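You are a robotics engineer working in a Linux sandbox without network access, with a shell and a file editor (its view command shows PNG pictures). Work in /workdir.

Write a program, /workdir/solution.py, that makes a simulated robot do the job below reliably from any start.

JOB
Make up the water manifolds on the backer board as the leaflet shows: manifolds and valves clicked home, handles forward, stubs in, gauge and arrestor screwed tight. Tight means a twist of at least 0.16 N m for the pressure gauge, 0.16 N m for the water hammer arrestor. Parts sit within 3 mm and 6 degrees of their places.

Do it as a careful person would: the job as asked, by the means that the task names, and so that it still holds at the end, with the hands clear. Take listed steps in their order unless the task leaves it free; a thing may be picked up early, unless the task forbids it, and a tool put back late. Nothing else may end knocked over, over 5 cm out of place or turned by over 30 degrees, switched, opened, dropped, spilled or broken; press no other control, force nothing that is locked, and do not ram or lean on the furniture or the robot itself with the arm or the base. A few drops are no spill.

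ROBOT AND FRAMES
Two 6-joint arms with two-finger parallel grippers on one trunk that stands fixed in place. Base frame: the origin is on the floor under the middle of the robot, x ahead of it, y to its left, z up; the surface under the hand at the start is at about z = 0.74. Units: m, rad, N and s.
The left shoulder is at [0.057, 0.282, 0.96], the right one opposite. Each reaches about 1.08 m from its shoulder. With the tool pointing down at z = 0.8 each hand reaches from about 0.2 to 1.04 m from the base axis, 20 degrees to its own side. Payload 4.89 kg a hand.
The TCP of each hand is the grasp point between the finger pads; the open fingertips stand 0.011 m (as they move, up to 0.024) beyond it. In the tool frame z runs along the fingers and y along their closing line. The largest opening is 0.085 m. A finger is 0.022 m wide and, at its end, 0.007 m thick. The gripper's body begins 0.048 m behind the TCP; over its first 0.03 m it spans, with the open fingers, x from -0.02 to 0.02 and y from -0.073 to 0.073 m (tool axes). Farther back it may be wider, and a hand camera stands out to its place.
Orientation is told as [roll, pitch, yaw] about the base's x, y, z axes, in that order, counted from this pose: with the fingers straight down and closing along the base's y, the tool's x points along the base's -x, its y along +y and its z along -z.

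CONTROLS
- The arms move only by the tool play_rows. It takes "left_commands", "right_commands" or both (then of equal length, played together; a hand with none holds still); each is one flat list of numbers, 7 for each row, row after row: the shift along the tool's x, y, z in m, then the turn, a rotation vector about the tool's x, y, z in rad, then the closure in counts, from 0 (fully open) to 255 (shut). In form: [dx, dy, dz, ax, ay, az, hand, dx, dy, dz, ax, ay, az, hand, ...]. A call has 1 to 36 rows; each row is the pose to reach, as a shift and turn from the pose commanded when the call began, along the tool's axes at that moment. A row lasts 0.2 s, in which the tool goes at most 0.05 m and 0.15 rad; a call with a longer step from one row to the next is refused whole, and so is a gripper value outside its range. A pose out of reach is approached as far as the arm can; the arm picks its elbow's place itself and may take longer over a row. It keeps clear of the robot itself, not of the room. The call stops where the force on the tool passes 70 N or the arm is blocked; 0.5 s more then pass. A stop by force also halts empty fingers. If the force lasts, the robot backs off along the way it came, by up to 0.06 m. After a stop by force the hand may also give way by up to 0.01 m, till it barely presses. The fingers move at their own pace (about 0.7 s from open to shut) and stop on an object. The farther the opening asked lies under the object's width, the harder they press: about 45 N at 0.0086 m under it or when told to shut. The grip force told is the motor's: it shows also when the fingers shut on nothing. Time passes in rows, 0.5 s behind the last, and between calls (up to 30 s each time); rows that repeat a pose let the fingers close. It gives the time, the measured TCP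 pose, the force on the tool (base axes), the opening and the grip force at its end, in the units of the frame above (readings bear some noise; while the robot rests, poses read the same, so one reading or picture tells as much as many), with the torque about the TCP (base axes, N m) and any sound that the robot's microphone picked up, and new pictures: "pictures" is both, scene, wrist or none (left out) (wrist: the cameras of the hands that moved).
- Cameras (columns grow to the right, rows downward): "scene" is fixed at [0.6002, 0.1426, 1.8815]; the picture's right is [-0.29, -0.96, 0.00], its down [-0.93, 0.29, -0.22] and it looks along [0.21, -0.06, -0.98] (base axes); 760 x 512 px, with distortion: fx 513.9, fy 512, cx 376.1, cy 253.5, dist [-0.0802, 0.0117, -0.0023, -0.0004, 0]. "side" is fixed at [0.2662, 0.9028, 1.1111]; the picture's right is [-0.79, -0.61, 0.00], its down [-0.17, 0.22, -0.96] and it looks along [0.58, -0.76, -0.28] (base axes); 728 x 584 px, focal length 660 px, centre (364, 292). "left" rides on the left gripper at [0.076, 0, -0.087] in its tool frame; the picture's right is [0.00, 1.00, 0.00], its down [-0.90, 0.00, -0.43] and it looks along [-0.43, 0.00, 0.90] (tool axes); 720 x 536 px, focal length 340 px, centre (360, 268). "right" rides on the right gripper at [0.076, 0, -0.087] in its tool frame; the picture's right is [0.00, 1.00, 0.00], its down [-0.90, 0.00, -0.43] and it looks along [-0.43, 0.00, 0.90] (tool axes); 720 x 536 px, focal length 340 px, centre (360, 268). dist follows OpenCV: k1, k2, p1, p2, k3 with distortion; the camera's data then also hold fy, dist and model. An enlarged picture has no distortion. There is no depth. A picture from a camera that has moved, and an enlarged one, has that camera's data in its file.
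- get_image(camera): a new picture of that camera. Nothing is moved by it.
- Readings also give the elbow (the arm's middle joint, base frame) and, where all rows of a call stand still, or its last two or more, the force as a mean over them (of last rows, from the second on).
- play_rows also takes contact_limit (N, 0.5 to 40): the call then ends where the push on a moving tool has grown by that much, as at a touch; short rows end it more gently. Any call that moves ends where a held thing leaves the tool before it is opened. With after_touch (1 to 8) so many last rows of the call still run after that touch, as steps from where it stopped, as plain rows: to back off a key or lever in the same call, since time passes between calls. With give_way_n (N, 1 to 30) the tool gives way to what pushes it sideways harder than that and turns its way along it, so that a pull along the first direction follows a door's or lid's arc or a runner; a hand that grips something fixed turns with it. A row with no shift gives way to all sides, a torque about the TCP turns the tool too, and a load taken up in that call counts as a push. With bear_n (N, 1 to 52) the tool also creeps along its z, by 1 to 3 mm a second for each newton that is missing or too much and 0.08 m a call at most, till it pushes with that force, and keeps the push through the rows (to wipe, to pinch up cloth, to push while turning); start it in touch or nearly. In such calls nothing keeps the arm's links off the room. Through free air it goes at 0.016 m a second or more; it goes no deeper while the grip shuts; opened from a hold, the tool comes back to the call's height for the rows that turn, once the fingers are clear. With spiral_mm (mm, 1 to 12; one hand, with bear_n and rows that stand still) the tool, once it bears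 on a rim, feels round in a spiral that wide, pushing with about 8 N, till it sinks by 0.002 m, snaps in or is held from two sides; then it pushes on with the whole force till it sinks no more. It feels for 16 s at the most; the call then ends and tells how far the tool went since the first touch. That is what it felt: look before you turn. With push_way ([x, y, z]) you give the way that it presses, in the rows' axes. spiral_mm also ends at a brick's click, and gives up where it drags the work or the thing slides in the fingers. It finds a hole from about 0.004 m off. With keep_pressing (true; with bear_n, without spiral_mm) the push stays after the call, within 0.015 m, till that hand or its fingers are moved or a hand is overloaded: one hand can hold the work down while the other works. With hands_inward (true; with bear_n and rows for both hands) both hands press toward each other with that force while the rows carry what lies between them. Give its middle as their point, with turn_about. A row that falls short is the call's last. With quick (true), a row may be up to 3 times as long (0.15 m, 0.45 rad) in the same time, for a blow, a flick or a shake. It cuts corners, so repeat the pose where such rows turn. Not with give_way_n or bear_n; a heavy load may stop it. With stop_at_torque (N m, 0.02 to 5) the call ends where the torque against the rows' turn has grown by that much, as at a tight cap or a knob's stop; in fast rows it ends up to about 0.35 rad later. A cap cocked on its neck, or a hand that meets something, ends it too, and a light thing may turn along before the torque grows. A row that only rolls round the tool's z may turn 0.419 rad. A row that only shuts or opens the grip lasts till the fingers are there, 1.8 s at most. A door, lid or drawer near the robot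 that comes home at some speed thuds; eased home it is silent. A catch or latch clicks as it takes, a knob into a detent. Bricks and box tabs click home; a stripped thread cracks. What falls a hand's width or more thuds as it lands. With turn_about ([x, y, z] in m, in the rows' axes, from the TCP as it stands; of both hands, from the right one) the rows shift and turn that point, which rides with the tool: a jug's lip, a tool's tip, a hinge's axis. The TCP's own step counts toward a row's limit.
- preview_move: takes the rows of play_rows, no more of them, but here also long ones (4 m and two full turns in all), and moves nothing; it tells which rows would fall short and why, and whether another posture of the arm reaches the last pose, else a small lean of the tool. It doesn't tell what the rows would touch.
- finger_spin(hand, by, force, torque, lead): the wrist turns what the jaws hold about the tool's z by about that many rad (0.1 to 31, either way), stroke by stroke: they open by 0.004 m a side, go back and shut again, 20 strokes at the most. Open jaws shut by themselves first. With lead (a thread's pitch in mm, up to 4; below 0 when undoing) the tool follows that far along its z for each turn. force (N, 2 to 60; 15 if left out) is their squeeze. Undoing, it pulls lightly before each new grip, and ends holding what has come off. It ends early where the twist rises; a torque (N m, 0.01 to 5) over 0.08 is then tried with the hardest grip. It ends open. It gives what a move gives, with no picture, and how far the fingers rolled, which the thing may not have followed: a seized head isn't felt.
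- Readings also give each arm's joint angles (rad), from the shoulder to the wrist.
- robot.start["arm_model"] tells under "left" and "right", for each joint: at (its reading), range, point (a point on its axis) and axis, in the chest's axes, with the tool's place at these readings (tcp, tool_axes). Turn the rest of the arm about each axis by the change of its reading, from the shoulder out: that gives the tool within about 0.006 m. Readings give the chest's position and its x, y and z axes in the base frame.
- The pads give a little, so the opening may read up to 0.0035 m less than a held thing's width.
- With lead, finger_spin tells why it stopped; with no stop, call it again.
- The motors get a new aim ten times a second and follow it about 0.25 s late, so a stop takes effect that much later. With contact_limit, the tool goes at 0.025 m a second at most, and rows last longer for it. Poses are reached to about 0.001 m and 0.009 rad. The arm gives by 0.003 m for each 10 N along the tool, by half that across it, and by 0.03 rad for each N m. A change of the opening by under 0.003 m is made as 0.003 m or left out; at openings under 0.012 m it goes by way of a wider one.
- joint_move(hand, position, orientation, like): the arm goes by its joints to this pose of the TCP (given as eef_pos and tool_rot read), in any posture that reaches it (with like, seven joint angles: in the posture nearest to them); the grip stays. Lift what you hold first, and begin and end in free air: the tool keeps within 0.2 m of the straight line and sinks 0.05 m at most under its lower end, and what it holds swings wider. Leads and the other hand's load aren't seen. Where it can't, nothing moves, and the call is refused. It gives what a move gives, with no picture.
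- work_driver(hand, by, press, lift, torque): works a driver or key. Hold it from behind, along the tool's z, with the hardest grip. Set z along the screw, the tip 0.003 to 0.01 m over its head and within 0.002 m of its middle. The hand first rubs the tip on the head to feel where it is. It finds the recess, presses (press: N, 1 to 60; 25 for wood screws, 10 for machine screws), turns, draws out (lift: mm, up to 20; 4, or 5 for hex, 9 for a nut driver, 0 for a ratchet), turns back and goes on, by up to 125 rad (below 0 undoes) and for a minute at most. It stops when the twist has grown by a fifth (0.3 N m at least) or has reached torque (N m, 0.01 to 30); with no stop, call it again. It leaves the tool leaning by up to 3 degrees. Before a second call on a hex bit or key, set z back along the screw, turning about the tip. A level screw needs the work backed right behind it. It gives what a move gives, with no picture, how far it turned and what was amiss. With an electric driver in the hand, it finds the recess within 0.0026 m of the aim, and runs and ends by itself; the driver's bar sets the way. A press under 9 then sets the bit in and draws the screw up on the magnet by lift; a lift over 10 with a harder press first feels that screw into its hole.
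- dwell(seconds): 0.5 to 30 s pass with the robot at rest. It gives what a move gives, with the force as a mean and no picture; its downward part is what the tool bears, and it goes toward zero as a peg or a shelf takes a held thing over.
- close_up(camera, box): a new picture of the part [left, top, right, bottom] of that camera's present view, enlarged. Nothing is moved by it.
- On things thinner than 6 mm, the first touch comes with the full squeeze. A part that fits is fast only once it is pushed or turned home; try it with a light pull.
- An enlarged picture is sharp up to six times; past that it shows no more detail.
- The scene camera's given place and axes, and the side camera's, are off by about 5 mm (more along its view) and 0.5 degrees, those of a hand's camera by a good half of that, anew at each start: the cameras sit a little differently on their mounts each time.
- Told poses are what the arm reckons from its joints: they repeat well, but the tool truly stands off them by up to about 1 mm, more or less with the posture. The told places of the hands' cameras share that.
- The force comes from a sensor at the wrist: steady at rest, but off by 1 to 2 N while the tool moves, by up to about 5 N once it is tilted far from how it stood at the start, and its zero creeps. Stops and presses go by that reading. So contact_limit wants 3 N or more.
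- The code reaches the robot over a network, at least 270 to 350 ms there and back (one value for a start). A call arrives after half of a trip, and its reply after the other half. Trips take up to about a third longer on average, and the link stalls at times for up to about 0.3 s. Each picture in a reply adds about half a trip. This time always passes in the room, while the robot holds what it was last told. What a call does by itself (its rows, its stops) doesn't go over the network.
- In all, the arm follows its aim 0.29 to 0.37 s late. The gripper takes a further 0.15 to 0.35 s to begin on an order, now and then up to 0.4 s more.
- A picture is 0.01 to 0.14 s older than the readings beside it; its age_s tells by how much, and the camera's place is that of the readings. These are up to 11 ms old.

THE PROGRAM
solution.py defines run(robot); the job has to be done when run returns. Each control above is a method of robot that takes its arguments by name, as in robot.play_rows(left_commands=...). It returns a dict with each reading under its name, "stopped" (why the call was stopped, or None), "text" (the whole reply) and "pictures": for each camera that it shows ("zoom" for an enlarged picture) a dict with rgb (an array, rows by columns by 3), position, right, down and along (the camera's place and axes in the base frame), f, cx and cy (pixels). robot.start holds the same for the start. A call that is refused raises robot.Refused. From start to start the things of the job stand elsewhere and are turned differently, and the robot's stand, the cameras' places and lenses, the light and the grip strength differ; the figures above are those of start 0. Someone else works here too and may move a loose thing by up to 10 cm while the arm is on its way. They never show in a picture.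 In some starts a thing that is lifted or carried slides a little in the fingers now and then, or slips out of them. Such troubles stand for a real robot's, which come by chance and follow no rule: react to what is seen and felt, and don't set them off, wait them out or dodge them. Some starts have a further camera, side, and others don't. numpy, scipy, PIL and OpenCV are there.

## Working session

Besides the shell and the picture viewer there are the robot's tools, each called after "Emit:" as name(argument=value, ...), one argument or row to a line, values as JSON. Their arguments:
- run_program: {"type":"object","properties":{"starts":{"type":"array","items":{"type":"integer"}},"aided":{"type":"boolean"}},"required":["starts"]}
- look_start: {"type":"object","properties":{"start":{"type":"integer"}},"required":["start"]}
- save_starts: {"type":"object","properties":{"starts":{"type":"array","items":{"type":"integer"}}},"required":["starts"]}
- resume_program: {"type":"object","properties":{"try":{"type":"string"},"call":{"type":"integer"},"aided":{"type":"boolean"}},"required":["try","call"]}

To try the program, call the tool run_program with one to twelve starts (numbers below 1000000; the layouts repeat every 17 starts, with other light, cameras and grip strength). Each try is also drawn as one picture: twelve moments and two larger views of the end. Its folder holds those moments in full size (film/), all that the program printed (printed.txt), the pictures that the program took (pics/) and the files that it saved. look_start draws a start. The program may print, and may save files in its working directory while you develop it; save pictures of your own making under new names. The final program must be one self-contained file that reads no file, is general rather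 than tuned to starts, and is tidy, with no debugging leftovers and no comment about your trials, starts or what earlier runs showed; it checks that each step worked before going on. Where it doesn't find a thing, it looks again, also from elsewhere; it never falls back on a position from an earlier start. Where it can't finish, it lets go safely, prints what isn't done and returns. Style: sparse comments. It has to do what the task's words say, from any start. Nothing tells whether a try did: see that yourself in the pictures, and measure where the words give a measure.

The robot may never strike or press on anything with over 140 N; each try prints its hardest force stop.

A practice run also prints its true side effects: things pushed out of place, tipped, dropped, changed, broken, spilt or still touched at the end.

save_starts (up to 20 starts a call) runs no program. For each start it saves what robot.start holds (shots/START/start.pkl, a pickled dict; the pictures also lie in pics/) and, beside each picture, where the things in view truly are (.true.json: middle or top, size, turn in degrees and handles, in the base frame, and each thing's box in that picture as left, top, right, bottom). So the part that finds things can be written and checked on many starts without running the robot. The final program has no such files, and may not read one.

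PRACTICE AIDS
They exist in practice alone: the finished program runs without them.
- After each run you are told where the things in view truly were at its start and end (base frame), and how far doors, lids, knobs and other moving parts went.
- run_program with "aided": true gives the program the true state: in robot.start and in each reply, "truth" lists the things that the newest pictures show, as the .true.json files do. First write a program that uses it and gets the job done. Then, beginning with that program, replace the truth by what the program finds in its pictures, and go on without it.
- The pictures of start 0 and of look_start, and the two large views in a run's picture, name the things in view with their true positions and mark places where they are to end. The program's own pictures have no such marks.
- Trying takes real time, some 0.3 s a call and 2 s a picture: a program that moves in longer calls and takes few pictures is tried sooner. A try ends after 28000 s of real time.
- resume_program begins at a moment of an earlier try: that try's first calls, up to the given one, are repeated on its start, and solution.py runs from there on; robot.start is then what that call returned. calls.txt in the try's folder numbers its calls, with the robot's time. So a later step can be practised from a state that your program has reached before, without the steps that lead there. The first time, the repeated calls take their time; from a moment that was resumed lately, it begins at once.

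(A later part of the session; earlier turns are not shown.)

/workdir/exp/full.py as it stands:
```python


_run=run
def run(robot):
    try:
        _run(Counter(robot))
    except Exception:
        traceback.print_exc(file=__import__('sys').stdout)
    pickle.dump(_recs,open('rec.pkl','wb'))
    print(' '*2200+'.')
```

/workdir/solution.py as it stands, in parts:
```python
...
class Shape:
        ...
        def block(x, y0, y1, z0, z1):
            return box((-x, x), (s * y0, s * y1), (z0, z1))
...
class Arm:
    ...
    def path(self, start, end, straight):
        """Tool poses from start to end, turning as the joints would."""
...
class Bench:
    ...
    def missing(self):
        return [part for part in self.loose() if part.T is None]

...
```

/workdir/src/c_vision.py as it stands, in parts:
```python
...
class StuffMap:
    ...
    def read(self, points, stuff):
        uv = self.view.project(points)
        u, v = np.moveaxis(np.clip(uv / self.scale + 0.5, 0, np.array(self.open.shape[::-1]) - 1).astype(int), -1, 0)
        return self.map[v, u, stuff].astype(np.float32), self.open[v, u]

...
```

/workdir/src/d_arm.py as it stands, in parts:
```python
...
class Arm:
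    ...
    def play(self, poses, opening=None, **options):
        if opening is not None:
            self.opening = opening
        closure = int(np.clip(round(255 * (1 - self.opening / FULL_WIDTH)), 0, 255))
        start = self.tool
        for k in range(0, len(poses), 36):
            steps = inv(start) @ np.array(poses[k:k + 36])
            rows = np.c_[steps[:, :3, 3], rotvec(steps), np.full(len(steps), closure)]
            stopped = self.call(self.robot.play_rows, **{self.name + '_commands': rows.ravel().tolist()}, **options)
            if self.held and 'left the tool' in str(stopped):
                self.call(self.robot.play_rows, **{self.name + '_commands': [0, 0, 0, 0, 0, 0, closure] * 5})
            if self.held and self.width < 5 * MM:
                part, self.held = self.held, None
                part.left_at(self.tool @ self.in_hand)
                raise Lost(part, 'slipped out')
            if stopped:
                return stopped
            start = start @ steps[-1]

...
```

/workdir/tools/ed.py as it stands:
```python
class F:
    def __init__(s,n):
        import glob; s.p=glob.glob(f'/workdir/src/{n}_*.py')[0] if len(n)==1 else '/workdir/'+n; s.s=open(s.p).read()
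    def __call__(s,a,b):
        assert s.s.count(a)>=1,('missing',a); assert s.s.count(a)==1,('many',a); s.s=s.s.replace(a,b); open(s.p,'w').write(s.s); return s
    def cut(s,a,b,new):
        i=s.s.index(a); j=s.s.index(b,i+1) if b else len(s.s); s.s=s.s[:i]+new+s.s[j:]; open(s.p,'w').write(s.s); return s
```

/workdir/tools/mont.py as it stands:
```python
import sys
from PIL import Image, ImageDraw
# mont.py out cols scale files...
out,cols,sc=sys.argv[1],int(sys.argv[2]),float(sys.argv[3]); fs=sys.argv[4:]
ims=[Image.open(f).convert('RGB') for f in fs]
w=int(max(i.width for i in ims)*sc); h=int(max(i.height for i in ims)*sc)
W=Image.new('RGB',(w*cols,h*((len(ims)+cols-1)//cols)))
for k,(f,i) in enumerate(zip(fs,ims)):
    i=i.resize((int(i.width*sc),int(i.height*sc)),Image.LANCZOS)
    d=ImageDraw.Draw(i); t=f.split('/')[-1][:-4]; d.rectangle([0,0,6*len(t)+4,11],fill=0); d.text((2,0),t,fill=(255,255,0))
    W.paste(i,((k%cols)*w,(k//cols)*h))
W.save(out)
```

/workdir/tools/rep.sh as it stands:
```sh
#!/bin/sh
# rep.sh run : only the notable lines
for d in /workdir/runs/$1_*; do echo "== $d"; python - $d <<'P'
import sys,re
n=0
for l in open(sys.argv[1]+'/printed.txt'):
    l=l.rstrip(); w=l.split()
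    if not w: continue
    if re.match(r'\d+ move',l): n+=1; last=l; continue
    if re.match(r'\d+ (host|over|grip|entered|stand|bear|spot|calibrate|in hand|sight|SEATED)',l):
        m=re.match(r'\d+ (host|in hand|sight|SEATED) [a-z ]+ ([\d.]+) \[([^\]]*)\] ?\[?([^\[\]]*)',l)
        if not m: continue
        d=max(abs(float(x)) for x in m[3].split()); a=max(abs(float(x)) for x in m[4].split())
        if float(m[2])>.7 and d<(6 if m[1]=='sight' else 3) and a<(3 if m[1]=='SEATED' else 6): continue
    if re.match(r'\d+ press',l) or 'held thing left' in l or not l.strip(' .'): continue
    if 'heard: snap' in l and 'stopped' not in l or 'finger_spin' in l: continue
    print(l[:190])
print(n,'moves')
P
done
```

```bash
cd /workdir && grep -A10 "^362 bear 24" runs/027_start75/printed.txt | cut -c1-160; grep -n -i "70 N\|hardest" runs/027_start73/calls.txt | cut -c1-300 | head -5; python - <<'E'
import glob,re,collections
for d in sorted(glob.glob('/workdir/runs/02[2567]_*')):
    L=open(d+'/printed.txt').read().split('\n'); name=''; out=[]; last=0
    for i,l in enumerate(L):
        m=re.match(r'\d+ move (\w+ \w+)',l)
        if m: name=m[1]; last=0
        m=re.match(r'\d+ (entered|bear \d+|press) \[.*?\] \[(.*?)\]',l)
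        if m:
            if 'heard: snap' in L[i-1] and name.split()[1] in('valve','manifold'): out.append(name.split()[1][0]+':'+(m[1][-2:] if m[1]!='press' else f'P{last:.0f}'+'!'*('70 N' in L[i-1])))
            last=float(m[2].split()[2])
    print(d[-11:],*out)
E
```

```text
362 bear 24 [ 0.22 -0.59  0.93] [-5.27  1.13 23.04] 
365 bear 31 [ 0.22 -0.79  0.53] [-7.03  2.22 30.11] 
375 SEATED hot manifold 0.8519 [-0.37 -0.09  0.48] [-0.28  0.32  0.17] [30]
387 press [ 0.18 -0.25 -9.13] [-0.63 -0.18  7.12] 
389 press [ 0.58 -0.55 -9.13] [-1.53  0.52 11.52] 
391 press [ 0.58 -0.65 -9.23] [-3.83  2.32 17.92] 
393 press [ 0.48 -0.65 -9.23] [-4.93  2.82 22.22] 
395 press [ 0.48 -0.75 -9.53] [-6.33  3.62 28.82] 
   > play_rows ['heard: snap']
397 press [  0.28  -0.45 -10.53] [-7.33  4.32 33.12] 
403 SEATED hot manifold 0.8586 [-0.2   0.24  0.49] [ 0.04 -0.19 -0.06] [31]
022_start35 m:P25 m:24 v:P34 v:31 v:24 v:24 v:24 v:P32
022_start36 m:24 m:31 v:31 v:24 v:31 v:24 v:P29 v:24
022_start39 m:24 m:31 v:31 v:31 v:31 v:31 v:P28 v:24
022_start40 m:31 m:31 v:31 v:24 v:31 v:31 v:24 v:P25
022_start41 m:31 m:31 v:24 v:31 v:31 v:31 v:24 v:31
022_start42 m:P34 m:24 v:24 v:24 v:31 v:24 v:24 v:24
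022_start44 m:P27 m:31 v:31 v:24 v:31 v:31 v:31 v:24
022_start45 m:P27 m:24 v:31 v:24 v:31 v:31 v:31 v:24
025_start46 m:P34 m:P30 v:24 v:P34! v:31 v:P33 v:31 v:31
025_start48 m:31 m:31 v:24 v:P18 v:31 v:24 v:24 v:31
025_start55 m:24 m:P31 v:24 v:31 v:31 v:24 v:31 v:24
025_start58 m:31 m:P29 v:24 v:31 v:24 v:24 v:31 v:24
025_start59 m:P34 m:24 v:31 v:24 v:24 v:31 v:24 v:P30
025_start60 m:P25 m:31 v:31 v:31 v:31 v:24 v:31 v:31
025_start61 m:P32 m:P15 v:P28 v:31 v:31 v:24 v:31 v:24
025_start62 m:31 m:31 v:24 v:P30 v:24 v:24 v:24 v:24
026_start63 m:P35 m:24 v:24 v:24 v:31 v:31 v:24 v:24
026_start64 m:31 m:31 v:31 v:31 v:24 v:P30 v:31 v:31
026_start65 m:24 m:P34 v:31 v:24 v:31 v:24 v:24 v:31
026_start66 m:P31 m:P32 v:31 v:31 v:24 v:P29 v:31 v:31
026_start67 m:P29 m:24 v:24 v:31 v:24 v:24 v:31 v:31
026_start68 m:P29 m:P32 v:31 v:31 v:31 v:24 v:24 v:24
026_start69 m:24 m:P24 v:31 v:31 v:24 v:24 v:31 v:24
026_start70 m:24 m:P25 v:24 v:31 v:24 v:P21 v:31 v:31
027_start69 m:24 m:P25 v:31 v:31 v:24 v:31 v:31 v:24
027_start71 m:24 m:P29 v:31 v:24 v:24 v:P34 v:24 v:P26
027_start72 m:24 m:P32 v:P29 v:P28 v:24 v:24 v:31 v:31
027_start73 m:P30 m:P31 v:24 v:P31! v:P25 v:31 v:24 v:31
027_start74 m:31 m:31 v:31 v:24 v:24 v:31 v:P33 v:P31!
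027_start75 m:24 m:P29 v:24 v:31 v:24 v:31 v:24 v:24
027_start76 m:31 m:P31 v:31 v:24 v:31 v:24 v:24 v:24
027_start77 m:31 m:31 v:31 v:31 v:31 v:24 v:P30 v:24
```

```bash
cd /workdir && for d in runs/02[12567]_*; do echo "$(basename $d) $(grep -h 'SETBACK' $d/printed.txt | sed 's/ SETBACK the//; s/slipped out/SLIP/' | tr '\n' ';')"; done
```

```text
021_start34 1073 hot valve SLIP ;
021_start37 103 cold manifold SLIP ;134 cold manifold SLIP ;370 SETBACK zero-size array to reduction operation maximum which has no identity ;394 SETBACK zero-size array to reduction operation maximum which has no identity ;418 SETBACK zero-size array to reduction operation maximum which has no identity ;443 SETBACK zero-size array to reduction operation maximum which has no identity ;468 SETBACK zero-size array to reduction operation maximum which has no identity ;493 SETBACK zero-size array to reduction operation maximum which has no identity ;518 SETBACK zero-size array to reduction operation maximum which has no identity ;545 SETBACK zero-size array to reduction operation maximum which has no identity ;571 SETBACK zero-size array to reduction operation maximum which has no identity ;1105 cold valve SLIP ;
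021_start38 
021_start43 248 SETBACK zero-size array to reduction operation maximum which has no identity ;268 SETBACK zero-size array to reduction operation maximum which has no identity ;288 SETBACK zero-size array to reduction operation maximum which has no identity ;310 SETBACK zero-size array to reduction operation maximum which has no identity ;358 water hammer arrestor SLIP ;426 water hammer arrestor SLIP ;
022_start35 114 cold manifold SLIP ;140 cold manifold has something in the way ;331 hot manifold SLIP ;722 pressure gauge SLIP ;1018 cold valve SLIP ;
022_start36 453 backer board is not where it was ;712 cold valve SLIP ;
022_start39 630 cold valve SLIP ;
022_start40 866 cold valve SLIP ;1027 cold valve SLIP ;1383 hot valve SLIP ;
022_start41 
022_start42 385 water hammer arrestor SLIP ;
022_start44 
022_start45 1289 SETBACK something lies where the hot valve was to stand ;
025_start46 101 cold manifold SLIP ;745 cold valve SLIP ;1144 hot valve sits badly in the hand ;
025_start48 260 water hammer arrestor SLIP ;296 water hammer arrestor SLIP ;882 cold valve SLIP ;
025_start55 256 hot manifold does not sit right ;718 cold valve sits badly in the hand ;
025_start58 660 cold valve SLIP ;1192 hot valve SLIP ;
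025_start59 602 cold valve SLIP ;
025_start60 968 hot valve sits badly in the hand ;
025_start61 
025_start62 478 pressure gauge SLIP ;1122 cold valve SLIP ;
026_start63 
026_start64 888 SETBACK no cold valve is found that the hands can take ;
026_start65 
026_start66 
026_start67 
026_start68 
026_start69 956 cold valve SLIP ;1108 hot valve SLIP ;1175 hot valve SLIP ;1286 hot valve SLIP ;
026_start70 1257 cold stub is not where it was ;
027_start69 893 cold valve SLIP ;
027_start71 
027_start72 
027_start73 
027_start74 672 cold valve SLIP ;937 cold valve SLIP ;1132 cold valve sits badly in the hand ;
027_start75 317 hot manifold does not sit right ;
027_start76 
027_start77 184 hot manifold SLIP ;282 water hammer arrestor SLIP ;951 cold valve SLIP ;
```

```bash
cd /workdir && cat > tmp/e1.py <<'E'
import sys; sys.path.insert(0,'/workdir/tools')
from ed import F
F('j')("for force in (24, 31):","for force in (24, 31, 37):")
F('g')('''        if self.block.T is not None and any(part.kind.sort == 'stub' and part.handled is None for part in self.missing()):
            hints.append(self.block.middle)
''','''        if any(part.kind.sort == 'stub' and part.handled is None for part in self.missing()):
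            hints += [self.block.middle] if self.block.T is not None else []
''')
E
python tmp/e1.py; python tools/tidy.py; cp solution.py keep/tidy_b.py; ./mk exp/full.py; df -h /workdir | tail -1; du -sh runs
```

```text
unused in refine {'loose'}
once: []
2197 lines
/dev/vda        252G  7.4G   74G   9% /
5.0G	runs
```

Emit:
run_program(
  starts=[78,79,80,81,82,83,84,85],
)

```text
start 78: the program ran to its end; ended at 1659 s after 645 calls; force stops 1, the hardest at 70 N; side effects: none; picture: runs/028_start78/film.png
truly, at the start (base frame, m): backer board middle [0.711, -0.016, 0.76], turned 94.0 degrees; pipe stub middle [0.55, -0.269, 0.797], turned 174.0 degrees; pipe stub middle [0.598, -0.33, 0.797], turned 174.0 degrees; pipe stub middle [0.539, -0.379, 0.797], turned 174.0 degrees; pipe stub middle [0.604, -0.275, 0.797], turned 174.0 degrees; pipe stub middle [0.545, -0.324, 0.797], turned 174.0 degrees; pipe stub middle [0.593, -0.384, 0.797], turned 174.0 degrees; cold manifold middle [0.855, -0.088, 0.768], turned -90.0 degrees; cold shutoff valve middle [0.503, -0.165, 0.755], turned -57.0 degrees; cold shutoff valve middle [0.625, 0.411, 0.755], turned 19.0 degrees; cold shutoff valve middle [0.873, 0.338, 0.755], turned 61.0 degrees; cold shutoff valve middle [0.878, 0.238, 0.755], turned 113.0 degrees; pressure gauge middle [0.632, 0.226, 0.761], turned 74.0 degrees; hot manifold middle [0.782, -0.419, 0.753], turned -134.0 degrees; hot shutoff valve middle [0.518, -0.067, 0.755], turned 148.0 degrees; hot shutoff valve middle [0.549, 0.109, 0.755], turned -180.0 degrees
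truly, at the end (base frame, m): backer board middle [0.711, -0.017, 0.76], turned 94.0 degrees; pipe stub middle [0.662, -0.026, 0.889], turned -170.0 degrees; pipe stub middle [0.67, -0.136, 0.889], turned -155.0 degrees; pipe stub middle [0.658, 0.029, 0.889], turned -157.0 degrees; pipe stub middle [0.666, -0.081, 0.889], turned -175.0 degrees; pipe stub middle [0.765, -0.073, 0.889], turned -170.0 degrees; pipe stub middle [0.77, -0.128, 0.889], turned -152.0 degrees; cold manifold middle [0.662, -0.032, 0.794], turned 94.0 degrees; cold shutoff valve middle [0.665, 0.03, 0.833], turned 95.0 degrees; cold shutoff valve middle [0.677, -0.135, 0.833], turned 94.0 degrees; cold shutoff valve middle [0.673, -0.08, 0.833], turned 94.0 degrees; cold shutoff valve middle [0.669, -0.025, 0.833], turned 94.0 degrees; pressure gauge middle [0.652, 0.104, 0.822], turned 35.0 degrees; hot manifold middle [0.766, -0.079, 0.794], turned 94.0 degrees; hot shutoff valve middle [0.773, -0.073, 0.833], turned 95.0 degrees; hot shutoff valve middle [0.777, -0.128, 0.833], turned 94.0 degrees
5 SEATED cold stub 0.9972 [ 0.88 -0.16 -0.26] [ 0.19 -0.29  0.  ] [166]
1643 SEATED cold stub 0.9623 [1.04 1.09 0.43] [-0.16 -0.6  -0.  ] [167]
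1651 SEATED hot stub 0.9984 [ 1.99  0.65 -1.26] [ 0.21 -1.03  0.  ] [168]
1654 SEATED hot stub 0.9893 [ 1.29  0.6  -1.24] [ 0.5  -0.87 -0.  ] [169]
Done.
                                                                                                                                                                                                                                                                                                                                                                                                                                                                                                                                                                                                                                                                                                                                                                                                                                                                                                                                                                                                                                                                                                                                                                                                                                                                                                                                                                                                                                                                                                                                                                                                                                                                                                                                                                                                                                                                                                                                                                                                                                                                                                                                                                                                                                                                                        .

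start 79: the program ran to its end; ended at 1569 s after 622 calls; force stops 0; side effects: none; picture: runs/028_start79/film.png
truly, at the start (base frame, m): backer board middle [0.709, -0.066, 0.76], turned 80.0 degrees; pipe stub middle [0.713, -0.38, 0.797], turned -156.0 degrees; pipe stub middle [0.785, -0.409, 0.797], turned -156.0 degrees; pipe stub middle [0.757, -0.481, 0.797], turned -156.0 degrees; pipe stub middle [0.762, -0.358, 0.797], turned -156.0 degrees; pipe stub middle [0.735, -0.43, 0.797], turned -156.0 degrees; pipe stub middle [0.807, -0.459, 0.797], turned -156.0 degrees; cold manifold middle [0.902, -0.044, 0.768], turned -86.0 degrees; cold shutoff valve middle [0.824, 0.234, 0.755], turned -24.0 degrees; cold shutoff valve middle [0.627, 0.197, 0.755], turned -5.0 degrees; cold shutoff valve middle [0.837, 0.343, 0.755], turned -83.0 degrees; cold shutoff valve middle [0.862, 0.441, 0.755], turned -114.0 degrees; pressure gauge middle [0.68, 0.364, 0.761], turned -132.0 degrees; hot manifold middle [0.955, -0.417, 0.753], turned 86.0 degrees; hot shutoff valve middle [0.754, 0.363, 0.755], turned 3.0 degrees; hot shutoff valve middle [0.922, 0.33, 0.755], turned 78.0 degrees
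truly, at the end (base frame, m): backer board middle [0.709, -0.067, 0.76], turned 80.0 degrees; pipe stub middle [0.649, -0.117, 0.889], turned -130.0 degrees; pipe stub middle [0.669, -0.009, 0.889], turned -119.0 degrees; pipe stub middle [0.639, -0.172, 0.889], turned -132.0 degrees; pipe stub middle [0.659, -0.063, 0.889], turned -124.0 degrees; pipe stub middle [0.737, -0.189, 0.889], turned -132.0 degrees; pipe stub middle [0.747, -0.135, 0.889], turned -142.0 degrees; cold manifold middle [0.657, -0.069, 0.794], turned 80.0 degrees; cold shutoff valve middle [0.646, -0.172, 0.833], turned 80.0 degrees; cold shutoff valve middle [0.656, -0.118, 0.833], turned 80.0 degrees; cold shutoff valve middle [0.666, -0.064, 0.833], turned 80.0 degrees; cold shutoff valve middle [0.675, -0.01, 0.833], turned 80.0 degrees; pressure gauge middle [0.682, 0.065, 0.822], turned 166.0 degrees; hot manifold middle [0.746, -0.141, 0.794], turned 80.0 degrees; hot shutoff valve middle [0.745, -0.19, 0.833], turned 80.0 degrees; hot shutoff valve middle [0.754, -0.136, 0.833], turned 80.0 degrees
557 SEATED cold stub 0.9972 [ 2.3   0.89 -1.32] [ 0.28 -0.6  -0.  ] [163]
1559 SEATED cold stub 0.9973 [ 2.89  1.06 -1.34] [ 0.26 -0.61  0.  ] [164]
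1562 SEATED hot stub 0.9932 [ 1.16  0.09 -1.33] [ 0.19 -0.94 -0.  ] [165]
1565 SEATED hot stub 1 [ 1.74  0.49 -1.58] [ 0.31 -0.86  0.  ] [166]
Done.
                                                                                                                                                                                                                                                                                                                                                                                                                                                                                                                                                                                                                                                                                                                                                                                                                                                                                                                                                                                                                                                                                                                                                                                                                                                                                                                                                                                                                                                                                                                                                                                                                                                                                                                                                                                                                                                                                                                                                                                                                                                                                                                                                                                                                                                                                        .

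start 80: the program ran to its end; ended at 1555 s after 609 calls; force stops 0; side effects: none; picture: runs/028_start80/film.png
truly, at the start (base frame, m): backer board middle [0.752, 0.031, 0.76], turned -88.0 degrees; pipe stub middle [0.694, -0.249, 0.797], turned -176.0 degrees; pipe stub middle [0.751, -0.3, 0.797], turned -176.0 degrees; pipe stub middle [0.701, -0.358, 0.797], turned -176.0 degrees; pipe stub middle [0.748, -0.245, 0.797], turned -176.0 degrees; pipe stub middle [0.697, -0.303, 0.797], turned -176.0 degrees; pipe stub middle [0.755, -0.355, 0.797], turned -176.0 degrees; cold manifold middle [0.884, 0.093, 0.768], turned 90.0 degrees; cold shutoff valve middle [0.694, 0.273, 0.755], turned -93.0 degrees; cold shutoff valve middle [1.005, 0.34, 0.755], turned -156.0 degrees; cold shutoff valve middle [0.551, 0.15, 0.755], turned -75.0 degrees; cold shutoff valve middle [0.796, 0.527, 0.755], turned 94.0 degrees; pressure gauge middle [0.854, 0.349, 0.761], turned -56.0 degrees; hot manifold middle [0.996, -0.261, 0.753], turned -26.0 degrees; hot shutoff valve middle [0.597, 0.309, 0.755], turned -118.0 degrees; hot shutoff valve middle [0.725, 0.336, 0.755], turned -73.0 degrees
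truly, at the end (base frame, m): backer board middle [0.75, 0.034, 0.76], turned -88.0 degrees; pipe stub middle [0.802, -0.014, 0.889], turned -156.0 degrees; pipe stub middle [0.795, 0.151, 0.889], turned -142.0 degrees; pipe stub middle [0.8, 0.041, 0.889], turned -157.0 degrees; pipe stub middle [0.797, 0.096, 0.889], turned -151.0 degrees; pipe stub middle [0.695, 0.146, 0.889], turned -147.0 degrees; pipe stub middle [0.697, 0.092, 0.889], turned -136.0 degrees; cold manifold middle [0.799, 0.047, 0.794], turned -88.0 degrees; cold shutoff valve middle [0.788, 0.15, 0.833], turned -88.0 degrees; cold shutoff valve middle [0.795, -0.015, 0.833], turned -88.0 degrees; cold shutoff valve middle [0.79, 0.095, 0.833], turned -88.0 degrees; cold shutoff valve middle [0.792, 0.04, 0.833], turned -87.0 degrees; pressure gauge middle [0.805, -0.089, 0.822], turned -111.0 degrees; hot manifold middle [0.697, 0.097, 0.794], turned -88.0 degrees; hot shutoff valve middle [0.69, 0.091, 0.833], turned -88.0 degrees; hot shutoff valve middle [0.688, 0.146, 0.833], turned -87.0 degrees
EATED cold stub 0.9885 [ 2.11 -1.17 -1.1 ] [-0.37 -0.82 -0.  ] [159]
1540 SEATED cold stub 0.9877 [ 0.91  0.13 -1.3 ] [ 0.67 -0.97  0.  ] [160]
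1548 SEATED hot stub 0.9947 [ 0.47 -0.25  0.47] [-0.17 -0.4   0.  ] [161]
1551 SEATED hot stub 0.9893 [ 0.59 -0.03  0.61] [-0.31 -0.35  0.  ] [162]
Done.
                                                                                                                                                                                                                                                                                                                                                                                                                                                                                                                                                                                                                                                                                                                                                                                                                                                                                                                                                                                                                                                                                                                                                                                                                                                                                                                                                                                                                                                                                                                                                                                                                                                                                                                                                                                                                                                                                                                                                                                                                                                                                                                                                                                                                                                                                        .

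start 81: the program ran to its end; ended at 1609 s after 624 calls; force stops 0; side effects: none; picture: runs/028_start81/film.png
truly, at the start (base frame, m): backer board middle [0.769, -0.014, 0.76], turned 85.0 degrees; pipe stub middle [0.719, -0.352, 0.797], turned -172.0 degrees; pipe stub middle [0.78, -0.399, 0.797], turned -172.0 degrees; pipe stub middle [0.733, -0.461, 0.797], turned -172.0 degrees; pipe stub middle [0.772, -0.345, 0.797], turned -172.0 degrees; pipe stub middle [0.726, -0.407, 0.797], turned -172.0 degrees; pipe stub middle [0.787, -0.454, 0.797], turned -172.0 degrees; cold manifold middle [0.946, -0.05, 0.768], turned -92.0 degrees; cold shutoff valve middle [0.898, 0.367, 0.755], turned -170.0 degrees; cold shutoff valve middle [0.597, 0.216, 0.755], turned 135.0 degrees; cold shutoff valve middle [0.845, 0.274, 0.755], turned -120.0 degrees; cold shutoff valve middle [1.037, 0.263, 0.755], turned 89.0 degrees; pressure gauge middle [0.625, 0.363, 0.761], turned -45.0 degrees; hot manifold middle [0.911, -0.426, 0.753], turned 82.0 degrees; hot shutoff valve middle [0.759, 0.487, 0.755], turned -93.0 degrees; hot shutoff valve middle [0.943, 0.213, 0.755], turned 95.0 degrees
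truly, at the end (base frame, m): backer board middle [0.769, -0.015, 0.76], turned 85.0 degrees; pipe stub middle [0.724, 0.04, 0.889], turned -149.0 degrees; pipe stub middle [0.714, -0.07, 0.889], turned -145.0 degrees; pipe stub middle [0.719, -0.015, 0.889], turned -138.0 degrees; pipe stub middle [0.709, -0.125, 0.889], turned -155.0 degrees; pipe stub middle [0.808, -0.134, 0.889], turned -154.0 degrees; pipe stub middle [0.813, -0.079, 0.889], turned -145.0 degrees; cold manifold middle [0.718, -0.021, 0.794], turned 85.0 degrees; cold shutoff valve middle [0.726, -0.016, 0.833], turned 85.0 degrees; cold shutoff valve middle [0.716, -0.125, 0.833], turned 84.0 degrees; cold shutoff valve middle [0.731, 0.039, 0.833], turned 85.0 degrees; cold shutoff valve middle [0.721, -0.071, 0.833], turned 85.0 degrees; pressure gauge middle [0.731, 0.114, 0.822], turned -74.0 degrees; hot manifold middle [0.813, -0.085, 0.794], turned 85.0 degrees; hot shutoff valve middle [0.82, -0.08, 0.833], turned 85.0 degrees; hot shutoff valve middle [0.815, -0.135, 0.833], turned 85.0 degrees
1585 SEATED cold stub 0.967 [ 1.13  0.8  -0.78] [ 0.03 -0.18 -0.  ] [161]
1593 SEATED cold stub 0.9946 [ 0.26 -1.01 -0.01] [-0.3  -0.37  0.  ] [162]
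1602 SEATED hot stub 0.9941 [ 1.95  0.34 -0.82] [ 0.28 -1.14 -0.  ] [163]
1604 SEATED hot stub 1 [ 1.54  1.22 -1.52] [ 0.68 -0.83 -0.  ] [164]
Done.
                                                                                                                                                                                                                                                                                                                                                                                                                                                                                                                                                                                                                                                                                                                                                                                                                                                                                                                                                                                                                                                                                                                                                                                                                                                                                                                                                                                                                                                                                                                                                                                                                                                                                                                                                                                                                                                                                                                                                                                                                                                                                                                                                                                                                                                                                        .

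start 82: the program ran to its end; ended at 1473 s after 559 calls; force stops 0; side effects: none; picture: runs/028_start82/film.png
truly, at the start (base frame, m): backer board middle [0.757, -0.017, 0.76], turned 97.0 degrees; pipe stub middle [0.738, -0.267, 0.797], turned -180.0 degrees; pipe stub middle [0.792, -0.322, 0.797], turned -180.0 degrees; pipe stub middle [0.738, -0.377, 0.797], turned -180.0 degrees; pipe stub middle [0.792, -0.267, 0.797], turned -180.0 degrees; pipe stub middle [0.738, -0.322, 0.797], turned -180.0 degrees; pipe stub middle [0.792, -0.377, 0.797], turned -180.0 degrees; cold manifold middle [0.924, -0.035, 0.768], turned -88.0 degrees; cold shutoff valve middle [0.725, 0.459, 0.755], turned -8.0 degrees; cold shutoff valve middle [0.94, 0.263, 0.755], turned 91.0 degrees; cold shutoff valve middle [0.65, 0.483, 0.755], turned 150.0 degrees; cold shutoff valve middle [0.814, 0.349, 0.755], turned -164.0 degrees; pressure gauge middle [0.944, 0.172, 0.761], turned -171.0 degrees; hot manifold middle [0.832, -0.506, 0.753], turned -176.0 degrees; hot shutoff valve middle [0.699, 0.277, 0.755], turned 132.0 degrees; hot shutoff valve middle [0.833, 0.24, 0.755], turned -11.0 degrees
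truly, at the end (base frame, m): backer board middle [0.758, -0.018, 0.76], turned 96.0 degrees; pipe stub middle [0.721, -0.137, 0.889], turned -176.0 degrees; pipe stub middle [0.709, -0.029, 0.889], turned -156.0 degrees; pipe stub middle [0.702, 0.026, 0.889], turned -158.0 degrees; pipe stub middle [0.714, -0.083, 0.889], turned -153.0 degrees; pipe stub middle [0.82, -0.126, 0.889], turned -173.0 degrees; pipe stub middle [0.814, -0.072, 0.889], turned -146.0 degrees; cold manifold middle [0.709, -0.034, 0.794], turned 96.0 degrees; cold shutoff valve middle [0.728, -0.137, 0.833], turned 96.0 degrees; cold shutoff valve middle [0.71, 0.027, 0.833], turned 96.0 degrees; cold shutoff valve middle [0.716, -0.028, 0.833], turned 96.0 degrees; cold shutoff valve middle [0.722, -0.082, 0.833], turned 96.0 degrees; pressure gauge middle [0.694, 0.101, 0.822], turned 171.0 degrees; hot manifold middle [0.815, -0.078, 0.794], turned 96.0 degrees; hot shutoff valve middle [0.821, -0.071, 0.833], turned 96.0 degrees; hot shutoff valve middle [0.827, -0.126, 0.833], turned 96.0 degrees
EATED cold stub 0.9868 [ 0.2   0.24 -0.3 ] [ 0.15 -0.22  0.  ] [155]
1457 SEATED cold stub 0.9965 [ 0.08 -0.67  0.11] [-0.15 -0.64  0.  ] [156]
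1465 SEATED hot stub 0.9947 [ 1.    1.31 -0.82] [ 0.17 -0.87 -0.  ] [157]
1468 SEATED hot stub 0.9947 [ 1.12  1.07 -1.23] [ 0.65 -1.04 -0.  ] [158]
Done.
                                                                                                                                                                                                                                                                                                                                                                                                                                                                                                                                                                                                                                                                                                                                                                                                                                                                                                                                                                                                                                                                                                                                                                                                                                                                                                                                                                                                                                                                                                                                                                                                                                                                                                                                                                                                                                                                                                                                                                                                                                                                                                                                                                                                                                                                                        .

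start 83: the program ran to its end; ended at 1516 s after 602 calls; force stops 0; side effects: none; picture: runs/028_start83/film.png
truly, at the start (base frame, m): backer board middle [0.657, 0.024, 0.76], turned -85.0 degrees; pipe stub middle [0.622, -0.249, 0.797], turned -173.0 degrees; pipe stub middle [0.682, -0.297, 0.797], turned -173.0 degrees; pipe stub middle [0.635, -0.358, 0.797], turned -173.0 degrees; pipe stub middle [0.675, -0.242, 0.797], turned -173.0 degrees; pipe stub middle [0.628, -0.303, 0.797], turned -173.0 degrees; pipe stub middle [0.689, -0.351, 0.797], turned -173.0 degrees; cold manifold middle [0.837, -0.011, 0.768], turned 76.0 degrees; cold shutoff valve middle [0.896, 0.265, 0.755], turned -129.0 degrees; cold shutoff valve middle [0.551, 0.275, 0.755], turned 148.0 degrees; cold shutoff valve middle [0.541, 0.378, 0.755], turned 56.0 degrees; cold shutoff valve middle [0.721, 0.451, 0.755], turned -156.0 degrees; pressure gauge middle [0.948, 0.453, 0.761], turned -49.0 degrees; hot manifold middle [1.012, -0.246, 0.753], turned 166.0 degrees; hot shutoff valve middle [0.589, 0.533, 0.755], turned 139.0 degrees; hot shutoff valve middle [0.645, 0.311, 0.755], turned -21.0 degrees
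truly, at the end (base frame, m): backer board middle [0.656, 0.025, 0.76], turned -85.0 degrees; pipe stub middle [0.71, -0.021, 0.889], turned -148.0 degrees; pipe stub middle [0.706, 0.034, 0.889], turned -146.0 degrees; pipe stub middle [0.696, 0.144, 0.889], turned -128.0 degrees; pipe stub middle [0.701, 0.089, 0.889], turned -142.0 degrees; pipe stub middle [0.602, 0.081, 0.889], turned -141.0 degrees; pipe stub middle [0.597, 0.136, 0.889], turned -135.0 degrees; cold manifold middle [0.705, 0.04, 0.794], turned -85.0 degrees; cold shutoff valve middle [0.703, -0.021, 0.833], turned -86.0 degrees; cold shutoff valve middle [0.694, 0.088, 0.833], turned -85.0 degrees; cold shutoff valve middle [0.698, 0.034, 0.833], turned -85.0 degrees; cold shutoff valve middle [0.689, 0.143, 0.833], turned -86.0 degrees; pressure gauge middle [0.716, -0.095, 0.822], turned -101.0 degrees; hot manifold middle [0.601, 0.087, 0.794], turned -85.0 degrees; hot shutoff valve middle [0.594, 0.08, 0.833], turned -85.0 degrees; hot shutoff valve middle [0.59, 0.135, 0.833], turned -85.0 degrees
1495 SEATED cold stub 0.9935 [ 1.9  -1.16 -0.81] [-0.36 -0.88  0.  ] [162]
1503 SEATED cold stub 0.998 [ 0.78  0.24 -0.43] [ 0.44 -0.73 -0.  ] [163]
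1510 SEATED hot stub 0.9946 [ 0.75 -1.17 -0.03] [-0.51 -0.98  0.  ] [164]
1513 SEATED hot stub 1 [ 1.6  -1.37 -0.03] [-0.36 -0.87  0.  ] [165]
Done.
                                                                                                                                                                                                                                                                                                                                                                                                                                                                                                                                                                                                                                                                                                                                                                                                                                                                                                                                                                                                                                                                                                                                                                                                                                                                                                                                                                                                                                                                                                                                                                                                                                                                                                                                                                                                                                                                                                                                                                                                                                                                                                                                                                                                                                                                                        .

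start 84: the program ran to its end; ended at 1493 s after 582 calls; force stops 0; side effects: none; picture: runs/028_start84/film.png
truly, at the start (base frame, m): backer board middle [0.618, -0.004, 0.76], turned 71.0 degrees; pipe stub middle [0.532, -0.279, 0.797], turned -169.0 degrees; pipe stub middle [0.595, -0.323, 0.797], turned -169.0 degrees; pipe stub middle [0.553, -0.387, 0.797], turned -169.0 degrees; pipe stub middle [0.585, -0.269, 0.797], turned -169.0 degrees; pipe stub middle [0.542, -0.333, 0.797], turned -169.0 degrees; pipe stub middle [0.606, -0.377, 0.797], turned -169.0 degrees; cold manifold middle [0.836, -0.015, 0.768], turned -102.0 degrees; cold shutoff valve middle [0.581, 0.374, 0.755], turned 11.0 degrees; cold shutoff valve middle [0.769, 0.329, 0.755], turned 85.0 degrees; cold shutoff valve middle [0.871, 0.393, 0.755], turned -61.0 degrees; cold shutoff valve middle [0.856, 0.289, 0.755], turned 78.0 degrees; pressure gauge middle [0.703, 0.258, 0.761], turned -127.0 degrees; hot manifold middle [0.81, -0.434, 0.753], turned 98.0 degrees; hot shutoff valve middle [0.548, 0.288, 0.755], turned -79.0 degrees; hot shutoff valve middle [0.641, 0.342, 0.755], turned -158.0 degrees
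truly, at the end (base frame, m): backer board middle [0.617, -0.007, 0.76], turned 71.0 degrees; pipe stub middle [0.586, 0.057, 0.889], turned -149.0 degrees; pipe stub middle [0.532, -0.099, 0.889], turned -133.0 degrees; pipe stub middle [0.568, 0.004, 0.889], turned -132.0 degrees; pipe stub middle [0.55, -0.047, 0.889], turned -140.0 degrees; pipe stub middle [0.644, -0.08, 0.889], turned -138.0 degrees; pipe stub middle [0.626, -0.132, 0.889], turned -146.0 degrees; cold manifold middle [0.566, -0.001, 0.794], turned 71.0 degrees; cold shutoff valve middle [0.539, -0.102, 0.833], turned 71.0 degrees; cold shutoff valve middle [0.557, -0.05, 0.833], turned 72.0 degrees; cold shutoff valve middle [0.593, 0.054, 0.833], turned 71.0 degrees; cold shutoff valve middle [0.575, 0.002, 0.833], turned 71.0 degrees; pressure gauge middle [0.611, 0.128, 0.822], turned -132.0 degrees; hot manifold middle [0.643, -0.086, 0.794], turned 71.0 degrees; hot shutoff valve middle [0.633, -0.134, 0.833], turned 71.0 degrees; hot shutoff valve middle [0.651, -0.082, 0.833], turned 71.0 degrees
1476 SEATED cold stub 0.9953 [0.78 0.69 0.28] [-0.6  -0.53  0.  ] [164]
1479 SEATED cold stub 0.9968 [0.44 0.85 0.06] [-0.19 -0.36  0.  ] [165]
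1486 SEATED hot stub 0.9839 [ 1.4   1.99 -0.89] [ 0.54 -0.75  0.  ] [166]
1488 SEATED hot stub 0.9947 [ 1.26  2.16 -0.98] [ 0.37 -0.58  0.  ] [167]
Done.
                                                                                                                                                                                                                                                                                                                                                                                                                                                                                                                                                                                                                                                                                                                                                                                                                                                                                                                                                                                                                                                                                                                                                                                                                                                                                                                                                                                                                                                                                                                                                                                                                                                                                                                                                                                                                                                                                                                                                                                                                                                                                                                                                                                                                                                                                        .

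start 85: the program ran to its end; ended at 1863 s after 724 calls; force stops 0; side effects: none; picture: runs/028_start85/film.png
truly, at the start (base frame, m): backer board middle [0.825, 0.027, 0.76], turned 88.0 degrees; pipe stub middle [0.847, -0.237, 0.797], turned 173.0 degrees; pipe stub middle [0.894, -0.298, 0.797], turned 173.0 degrees; pipe stub middle [0.834, -0.347, 0.797], turned 173.0 degrees; pipe stub middle [0.901, -0.244, 0.797], turned 173.0 degrees; pipe stub middle [0.841, -0.292, 0.797], turned 173.0 degrees; pipe stub middle [0.888, -0.353, 0.797], turned 173.0 degrees; cold manifold middle [0.996, 0.008, 0.768], turned -79.0 degrees; cold shutoff valve middle [0.973, 0.379, 0.755], turned 68.0 degrees; cold shutoff valve middle [0.81, 0.3, 0.755], turned -135.0 degrees; cold shutoff valve middle [0.769, 0.545, 0.755], turned -28.0 degrees; cold shutoff valve middle [0.827, 0.443, 0.755], turned -70.0 degrees; pressure gauge middle [0.895, 0.549, 0.761], turned 74.0 degrees; hot manifold middle [0.669, -0.196, 0.753], turned -88.0 degrees; hot shutoff valve middle [1.014, 0.296, 0.755], turned -103.0 degrees; hot shutoff valve middle [0.714, 0.397, 0.755], turned 62.0 degrees
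truly, at the end (base frame, m): backer board middle [0.825, 0.027, 0.76], turned 88.0 degrees; pipe stub middle [0.774, -0.032, 0.889], turned -175.0 degrees; pipe stub middle [0.776, 0.078, 0.889], turned -165.0 degrees; pipe stub middle [0.772, -0.087, 0.889], turned -167.0 degrees; pipe stub middle [0.775, 0.023, 0.889], turned -159.0 degrees; pipe stub middle [0.872, -0.09, 0.889], turned 170.0 degrees; pipe stub middle [0.873, -0.035, 0.889], turned 174.0 degrees; cold manifold middle [0.775, 0.017, 0.794], turned 88.0 degrees; cold shutoff valve middle [0.784, 0.078, 0.833], turned 88.0 degrees; cold shutoff valve middle [0.781, -0.032, 0.833], turned 89.0 degrees; cold shutoff valve middle [0.779, -0.087, 0.833], turned 88.0 degrees; cold shutoff valve middle [0.782, 0.023, 0.833], turned 88.0 degrees; pressure gauge middle [0.779, 0.153, 0.822], turned 5.0 degrees; hot manifold middle [0.873, -0.041, 0.794], turned 88.0 degrees; hot shutoff valve middle [0.881, -0.035, 0.833], turned 88.0 degrees; hot shutoff valve middle [0.879, -0.09, 0.833], turned 88.0 degrees
EATED cold stub 0.9901 [ 0.57 -0.54 -0.52] [-0.43 -0.8  -0.  ] [189]
1846 SEATED cold stub 0.9945 [ 0.57 -0.13 -0.45] [-0.31 -0.46 -0.  ] [190]
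1855 SEATED hot stub 0.9994 [ 1.41  0.88 -1.64] [ 0.43 -0.68 -0.  ] [191]
1858 SEATED hot stub 0.9947 [ 1.29  0.71 -1.55] [ 0.78 -1.03  0.  ] [192]
Done.
                                                                                                                                                                                                                                                                                                                                                                                                                                                                                                                                                                                                                                                                                                                                                                                                                                                                                                                                                                                                                                                                                                                                                                                                                                                                                                                                                                                                                                                                                                                                                                                                                                                                                                                                                                                                                                                                                                                                                                                                                                                                                                                                                                                                                                                                                        .
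```

```bash
cd /workdir; sh tools/rep.sh 028 | grep -v "^[0-9] s\|REVIEW\|screwed\|^Done\|sight [a-z]* valve 0.9" | cut -c1-150; grep -B16 -A5 "70 N" runs/028_start78/printed.txt | cut -c1-160; grep -h -A1 -B1 "bear 37" runs/028_*/printed.txt | grep -v "^--" | cut -c1-110
```

```text
== /workdir/runs/028_start78
   > play_rows ['stopped in row 3 (left hand): the force on the tool passed its limit at 70 N (the readings are from after the stop); the commanded po
978 SETBACK the hot valve slipped out
983 survey ['hot valve'] [] [78]
1062 SETBACK the hot valve slipped out
1067 survey ['hot valve'] [] [84]
1246 in hand hot valve 0.9103 [-0.26 -0.46  3.47] [-0.06 -0.63  0.31] [101]
28 moves
== /workdir/runs/028_start79
82 sweep [ 0.74 -0.42] [] [2]
207 SETBACK the hot manifold slipped out
212 survey ['hot manifold'] [] [14]
330 in hand water hammer arrestor 0.9235 [-1.05  0.55 19.43] [-0.62  0.21 -0.  ] [27]
964 SETBACK the cold valve slipped out
968 survey ['cold valve'] [] [79]
1144 sight hot valve 0.8412 [ 7.86  3.09 -1.14] 5.346 [97]
28 moves
== /workdir/runs/028_start80
836 SETBACK the cold valve slipped out
842 survey ['cold valve'] ['cold valve'] [67]
861 sweep [1.03 0.38] [] [68]
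   > play_rows ['the right tool went since the first touch: [0.003, 0.0029, -0.0208]', 'stopped in row 3 (right hand): it sank and bears again, or is 
1247 spiral [ 2.13  2.11 -0.99] [-0.34 -0.63  6.2 ]
   > play_rows ['the right tool went since the first touch: [0.0006, 0.0025, -0.0208]', 'stopped in row 3 (right hand): it sank and bears again, or is
1300 spiral [-0.03  2.59 -0.84] [0.61 0.02 6.35]
27 moves
== /workdir/runs/028_start81
83 sweep [ 0.76 -0.32] [] [2]
109 SETBACK the cold manifold slipped out
114 survey ['cold manifold'] [] [4]
763 in hand cold valve 0.6402 [0.69 0.55 0.55] [ 0.96 -0.07 -1.61] [53]
941 SETBACK the cold valve slipped out
946 survey ['cold valve'] [] [73]
1050 sight hot valve 0.8533 [ 2.45 -2.53 -2.36] 10.77 [84]
28 moves
== /workdir/runs/028_start82
247 sight water hammer arrestor 0.6514 [ 0.61 -3.   -0.07] 0.4036 [19]
247  wide 0.6514 [ 0.61 -3.   -0.07] [20]
24 moves
== /workdir/runs/028_start83
82 sweep [ 0.69 -0.3 ] [] [2]
813 in hand cold valve 0.6594 [ 0.72  0.17 -0.98] [ 3.44  0.21 -2.33] [64]
27 moves
== /workdir/runs/028_start84
82 sweep [ 0.6  -0.33] [] [2]
778 host cold manifold 0.6951 [ 0.13 -0.11 -0.01] [-0.   -0.    0.02] [63]
782 host cold manifold 0.6469 [ 0.31 -0.1  -0.  ] [ 0.   -0.    0.03] [65]
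1216 host cold valve 0.6962 [-0.57 -0.07 -0.02] [0.   0.   0.02] [120]
25 moves
== /workdir/runs/028_start85
83 sweep [ 0.83 -0.24] [] [2]
245 in hand hot manifold 0.9108 [ 0.08 -0.07 18.77] [0.01 0.03 0.33] [18]
750 SETBACK the cold valve slipped out
754 survey ['cold valve'] [] [54]
856 SETBACK the cold valve was upside down
880 survey [] [] [66]
1304 in hand hot valve 0.9235 [-2.58  0.54  3.12] [-0.18 -0.82 -0.03] [109]
34 moves
903 sight cold valve 0.8827 [ 0.62 -0.    0.08] 1.003 [70]
911 grip 24.9 [1.07 0.18 1.05] 
925 host assembly 0.8531 [-1.55 -0.57 -0.09] [-0.05  0.01  0.11] [71]
925 in hand cold valve 0.8743 [ 0.14  0.15 -0.11] [ 0.1  -0.02 -0.18] [72]
925 host cold manifold 0.8892 [ 0.03  0.07 -0.02] [-0.    0.    0.05] [73]
929 in hand cold valve 0.852 [-0.01  0.03  0.04] [0.01 0.03 0.36] [74]
929 host cold manifold 0.8754 [ 0.23  0.06 -0.03] [-0.    0.    0.07] [75]
931 over [-0.14 -0.   28.71] 
938 entered [-0.04  0.3   6.51] [-0.72 -0.65  8.84] 
941 bear 24 [-0.14  0.4   5.31] [-2.69 -2.05 21.6 ] 
   > play_rows ['heard: snap']
944 bear 31 [0.26 0.4  0.21] [-4.4  -3.42 27.22] 
953 SEATED cold valve 0.8496 [ 0.04  0.52 -0.08] [ 0.16 -0.1   0.28] [76]
953 move hot valve left 6.16 30.17 [549.03 109.57 757.53] [617.5  271.25 772.05] 
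968 sight hot valve 0.9151 [ 1.57  0.32 -1.44] 9.541 [77]
976 grip 25.5 [ 1.19 -1.35  0.26] 
   > play_rows ['stopped in row 3 (left hand): the force on the tool passed its limit at 70 N (the readings are from after the stop); the commanded pose is now 
978 SETBACK the hot valve slipped out 
983 spot hot valve 1 ([540.34 111.4  753.56] 0.8987) 
983 survey ['hot valve'] [] [78]
983 move hot valve left 6.335 30.18 [546.69 111.12 757.53] [603.76 276.94 772.05] 
1000 sight hot valve 0.9043 [ 1.12  1.45 -2.6 ] 10.14 [79]
124 bear 31 [1.16 0.35 0.66] [-6.34 -1.98 29.44] 
127 bear 37 [1.16 0.35 0.36] [-8.44 -2.68 35.56] 
135 SEATED cold manifold 0.8255 [-0.36 -0.76  0.39] [ 0.33 -0.27  0.07] [8]
   > play_rows ['heard: snap']
253 bear 37 [ 0.14 -0.09 -0.8 ] [-9.43 -2.7  35.93] 
264 SEATED hot manifold 0.8456 [ 0.17 -0.38  0.03] [-0.13 -0.19 -0.08] [19]
   > play_rows ['heard: snap']
1023 bear 37 [ 0.86 -0.28 -0.34] [-7.37  5.05 33.68] 
1032 SEATED cold valve 0.9025 [0.33 0.06 0.55] [ 0.01  0.39 -0.09] [86]
   > play_rows ['heard: snap']
130 bear 37 [ 0.11 -0.54 -0.33] [-8.44  2.79 34.91] 
140 SEATED cold manifold 0.8339 [-1.2   0.5  -1.61] [-0.58  0.7   0.12] [8]
   > play_rows ['heard: snap']
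228 bear 37 [ 0.03 -0.27 -2.78] [-6.97 -5.   36.69] 
237 SEATED hot manifold 0.8369 [-0.22  0.77 -0.7 ] [0.43 0.11 0.21] [18]
   > play_rows ['heard: snap']
169 bear 37 [ 0.09 -0.43  0.02] [-8.32 -3.75 35.03] 
179 SEATED cold manifold 0.8952 [-0.05 -0.14  0.08] [-0.03  0.64  0.02] [11]
   > play_rows ['heard: snap']
308 bear 37 [ 0.07 -0.1   0.01] [-7.13 -1.72 35.72] 
318 SEATED hot manifold 0.8234 [ 0.22 -0.42 -0.04] [ 0.05 -0.25 -0.11] [24]
   > play_rows ['heard: snap']
1088 bear 37 [ 0.47 -0.36 -0.99] [-7.75  4.74 33.67] 
1098 SEATED hot valve 0.8348 [0.38 0.29 0.25] [ 0.1   0.15 -0.34] [99]
```

```bash
cd /workdir && grep -A1 "70 N" runs/028_start78/printed.txt | cut -c1-400; awk '$1>=983 && $1<=1100' runs/028_start78/printed.txt | cut -c1-150; grep -n "" runs/028_start78/calls.txt | awk -F'[ :]+' '{print}' | grep -E " 9(6[6-9]|7[0-9])(\.[0-9]+)? ?s" | cut -c1-260 | head -20; head -3 runs/028_start78/calls.txt | cut -c1-200; python tools/mont.py tmp/m.png 3 0.8 runs/028_start78/v077.jpg runs/028_start78/v079.jpg runs/028_start78/v078.jpg
```

```text
   > play_rows ['stopped in row 3 (left hand): the force on the tool passed its limit at 70 N (the readings are from after the stop); the commanded pose is now the mea']
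978 SETBACK the hot valve slipped out 
983 spot hot valve 1 ([540.34 111.4  753.56] 0.8987) 
983 survey ['hot valve'] [] [78]
983 move hot valve left 6.335 30.18 [546.69 111.12 757.53] [603.76 276.94 772.05] 
1000 sight hot valve 0.9043 [ 1.12  1.45 -2.6 ] 10.14 [79]
1000 move hot valve left 6.259 30.52 [547.81 112.57 754.93] [609.06 282.24 772.05] 
1005 sight hot valve 0.9137 [ 0.22 -0.32  0.3 ] 0.2801 [80]
1013 grip 24.9 [ 0.92 -1.18 -0.58] 
1024 in hand hot valve 0.7843 [ 1.04  0.62 -1.3 ] [ 0.43  0.17 -0.42] [81]
1030 stand 0.4318 
1036 sight hot valve 0.9543 [-0.06  0.7   0.11] 0.3918 [82]
1036 move hot valve right 0.6224 0.3916 [610.94 275.7  772.16] final 
1045 sight hot valve 0.8968 [ 0.05 -0.7   0.12] 0.33 [83]
1054 grip 24.9 [0.7  0.27 0.88] 
1062 SETBACK the hot valve slipped out 
1067 spot hot valve 1 ([606.46 385.8  753.71] 0.8402) 
1067 survey ['hot valve'] [] [84]
1078 SEATED cold valve 0.9081 [0.5  1.24 0.41] [0.28 0.19 0.23] [85]
1078 move hot valve left 6.158 44.65 [612.91 387.36 757.2 ] [637.5  311.25 772.05] 
1087 sight hot valve 0.964 [-0.66 -2.33 -1.59] 5.188 [86]
1096 grip 26.1 [-2.21  0.96  0.4 ] 
332:332 967.5 s play_rows
333:333 968.0 s close_up
334:334 970.5 s play_rows
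335:335 973.5 s play_rows
336:336 975.0 s play_rows
337:337 976.2 s play_rows
338:338 978.1 s play_rows
1 3.2 s play_rows
2 6.1 s play_rows
3 6.5 s close_up
```

View /workdir/tmp/m.png

```text
read_image /workdir/tmp/m.png failed: ret.returncode=1, ret.stderr=b'convert: the picture is 4248x1524 pixels; each side may be at most 4096\n'
```

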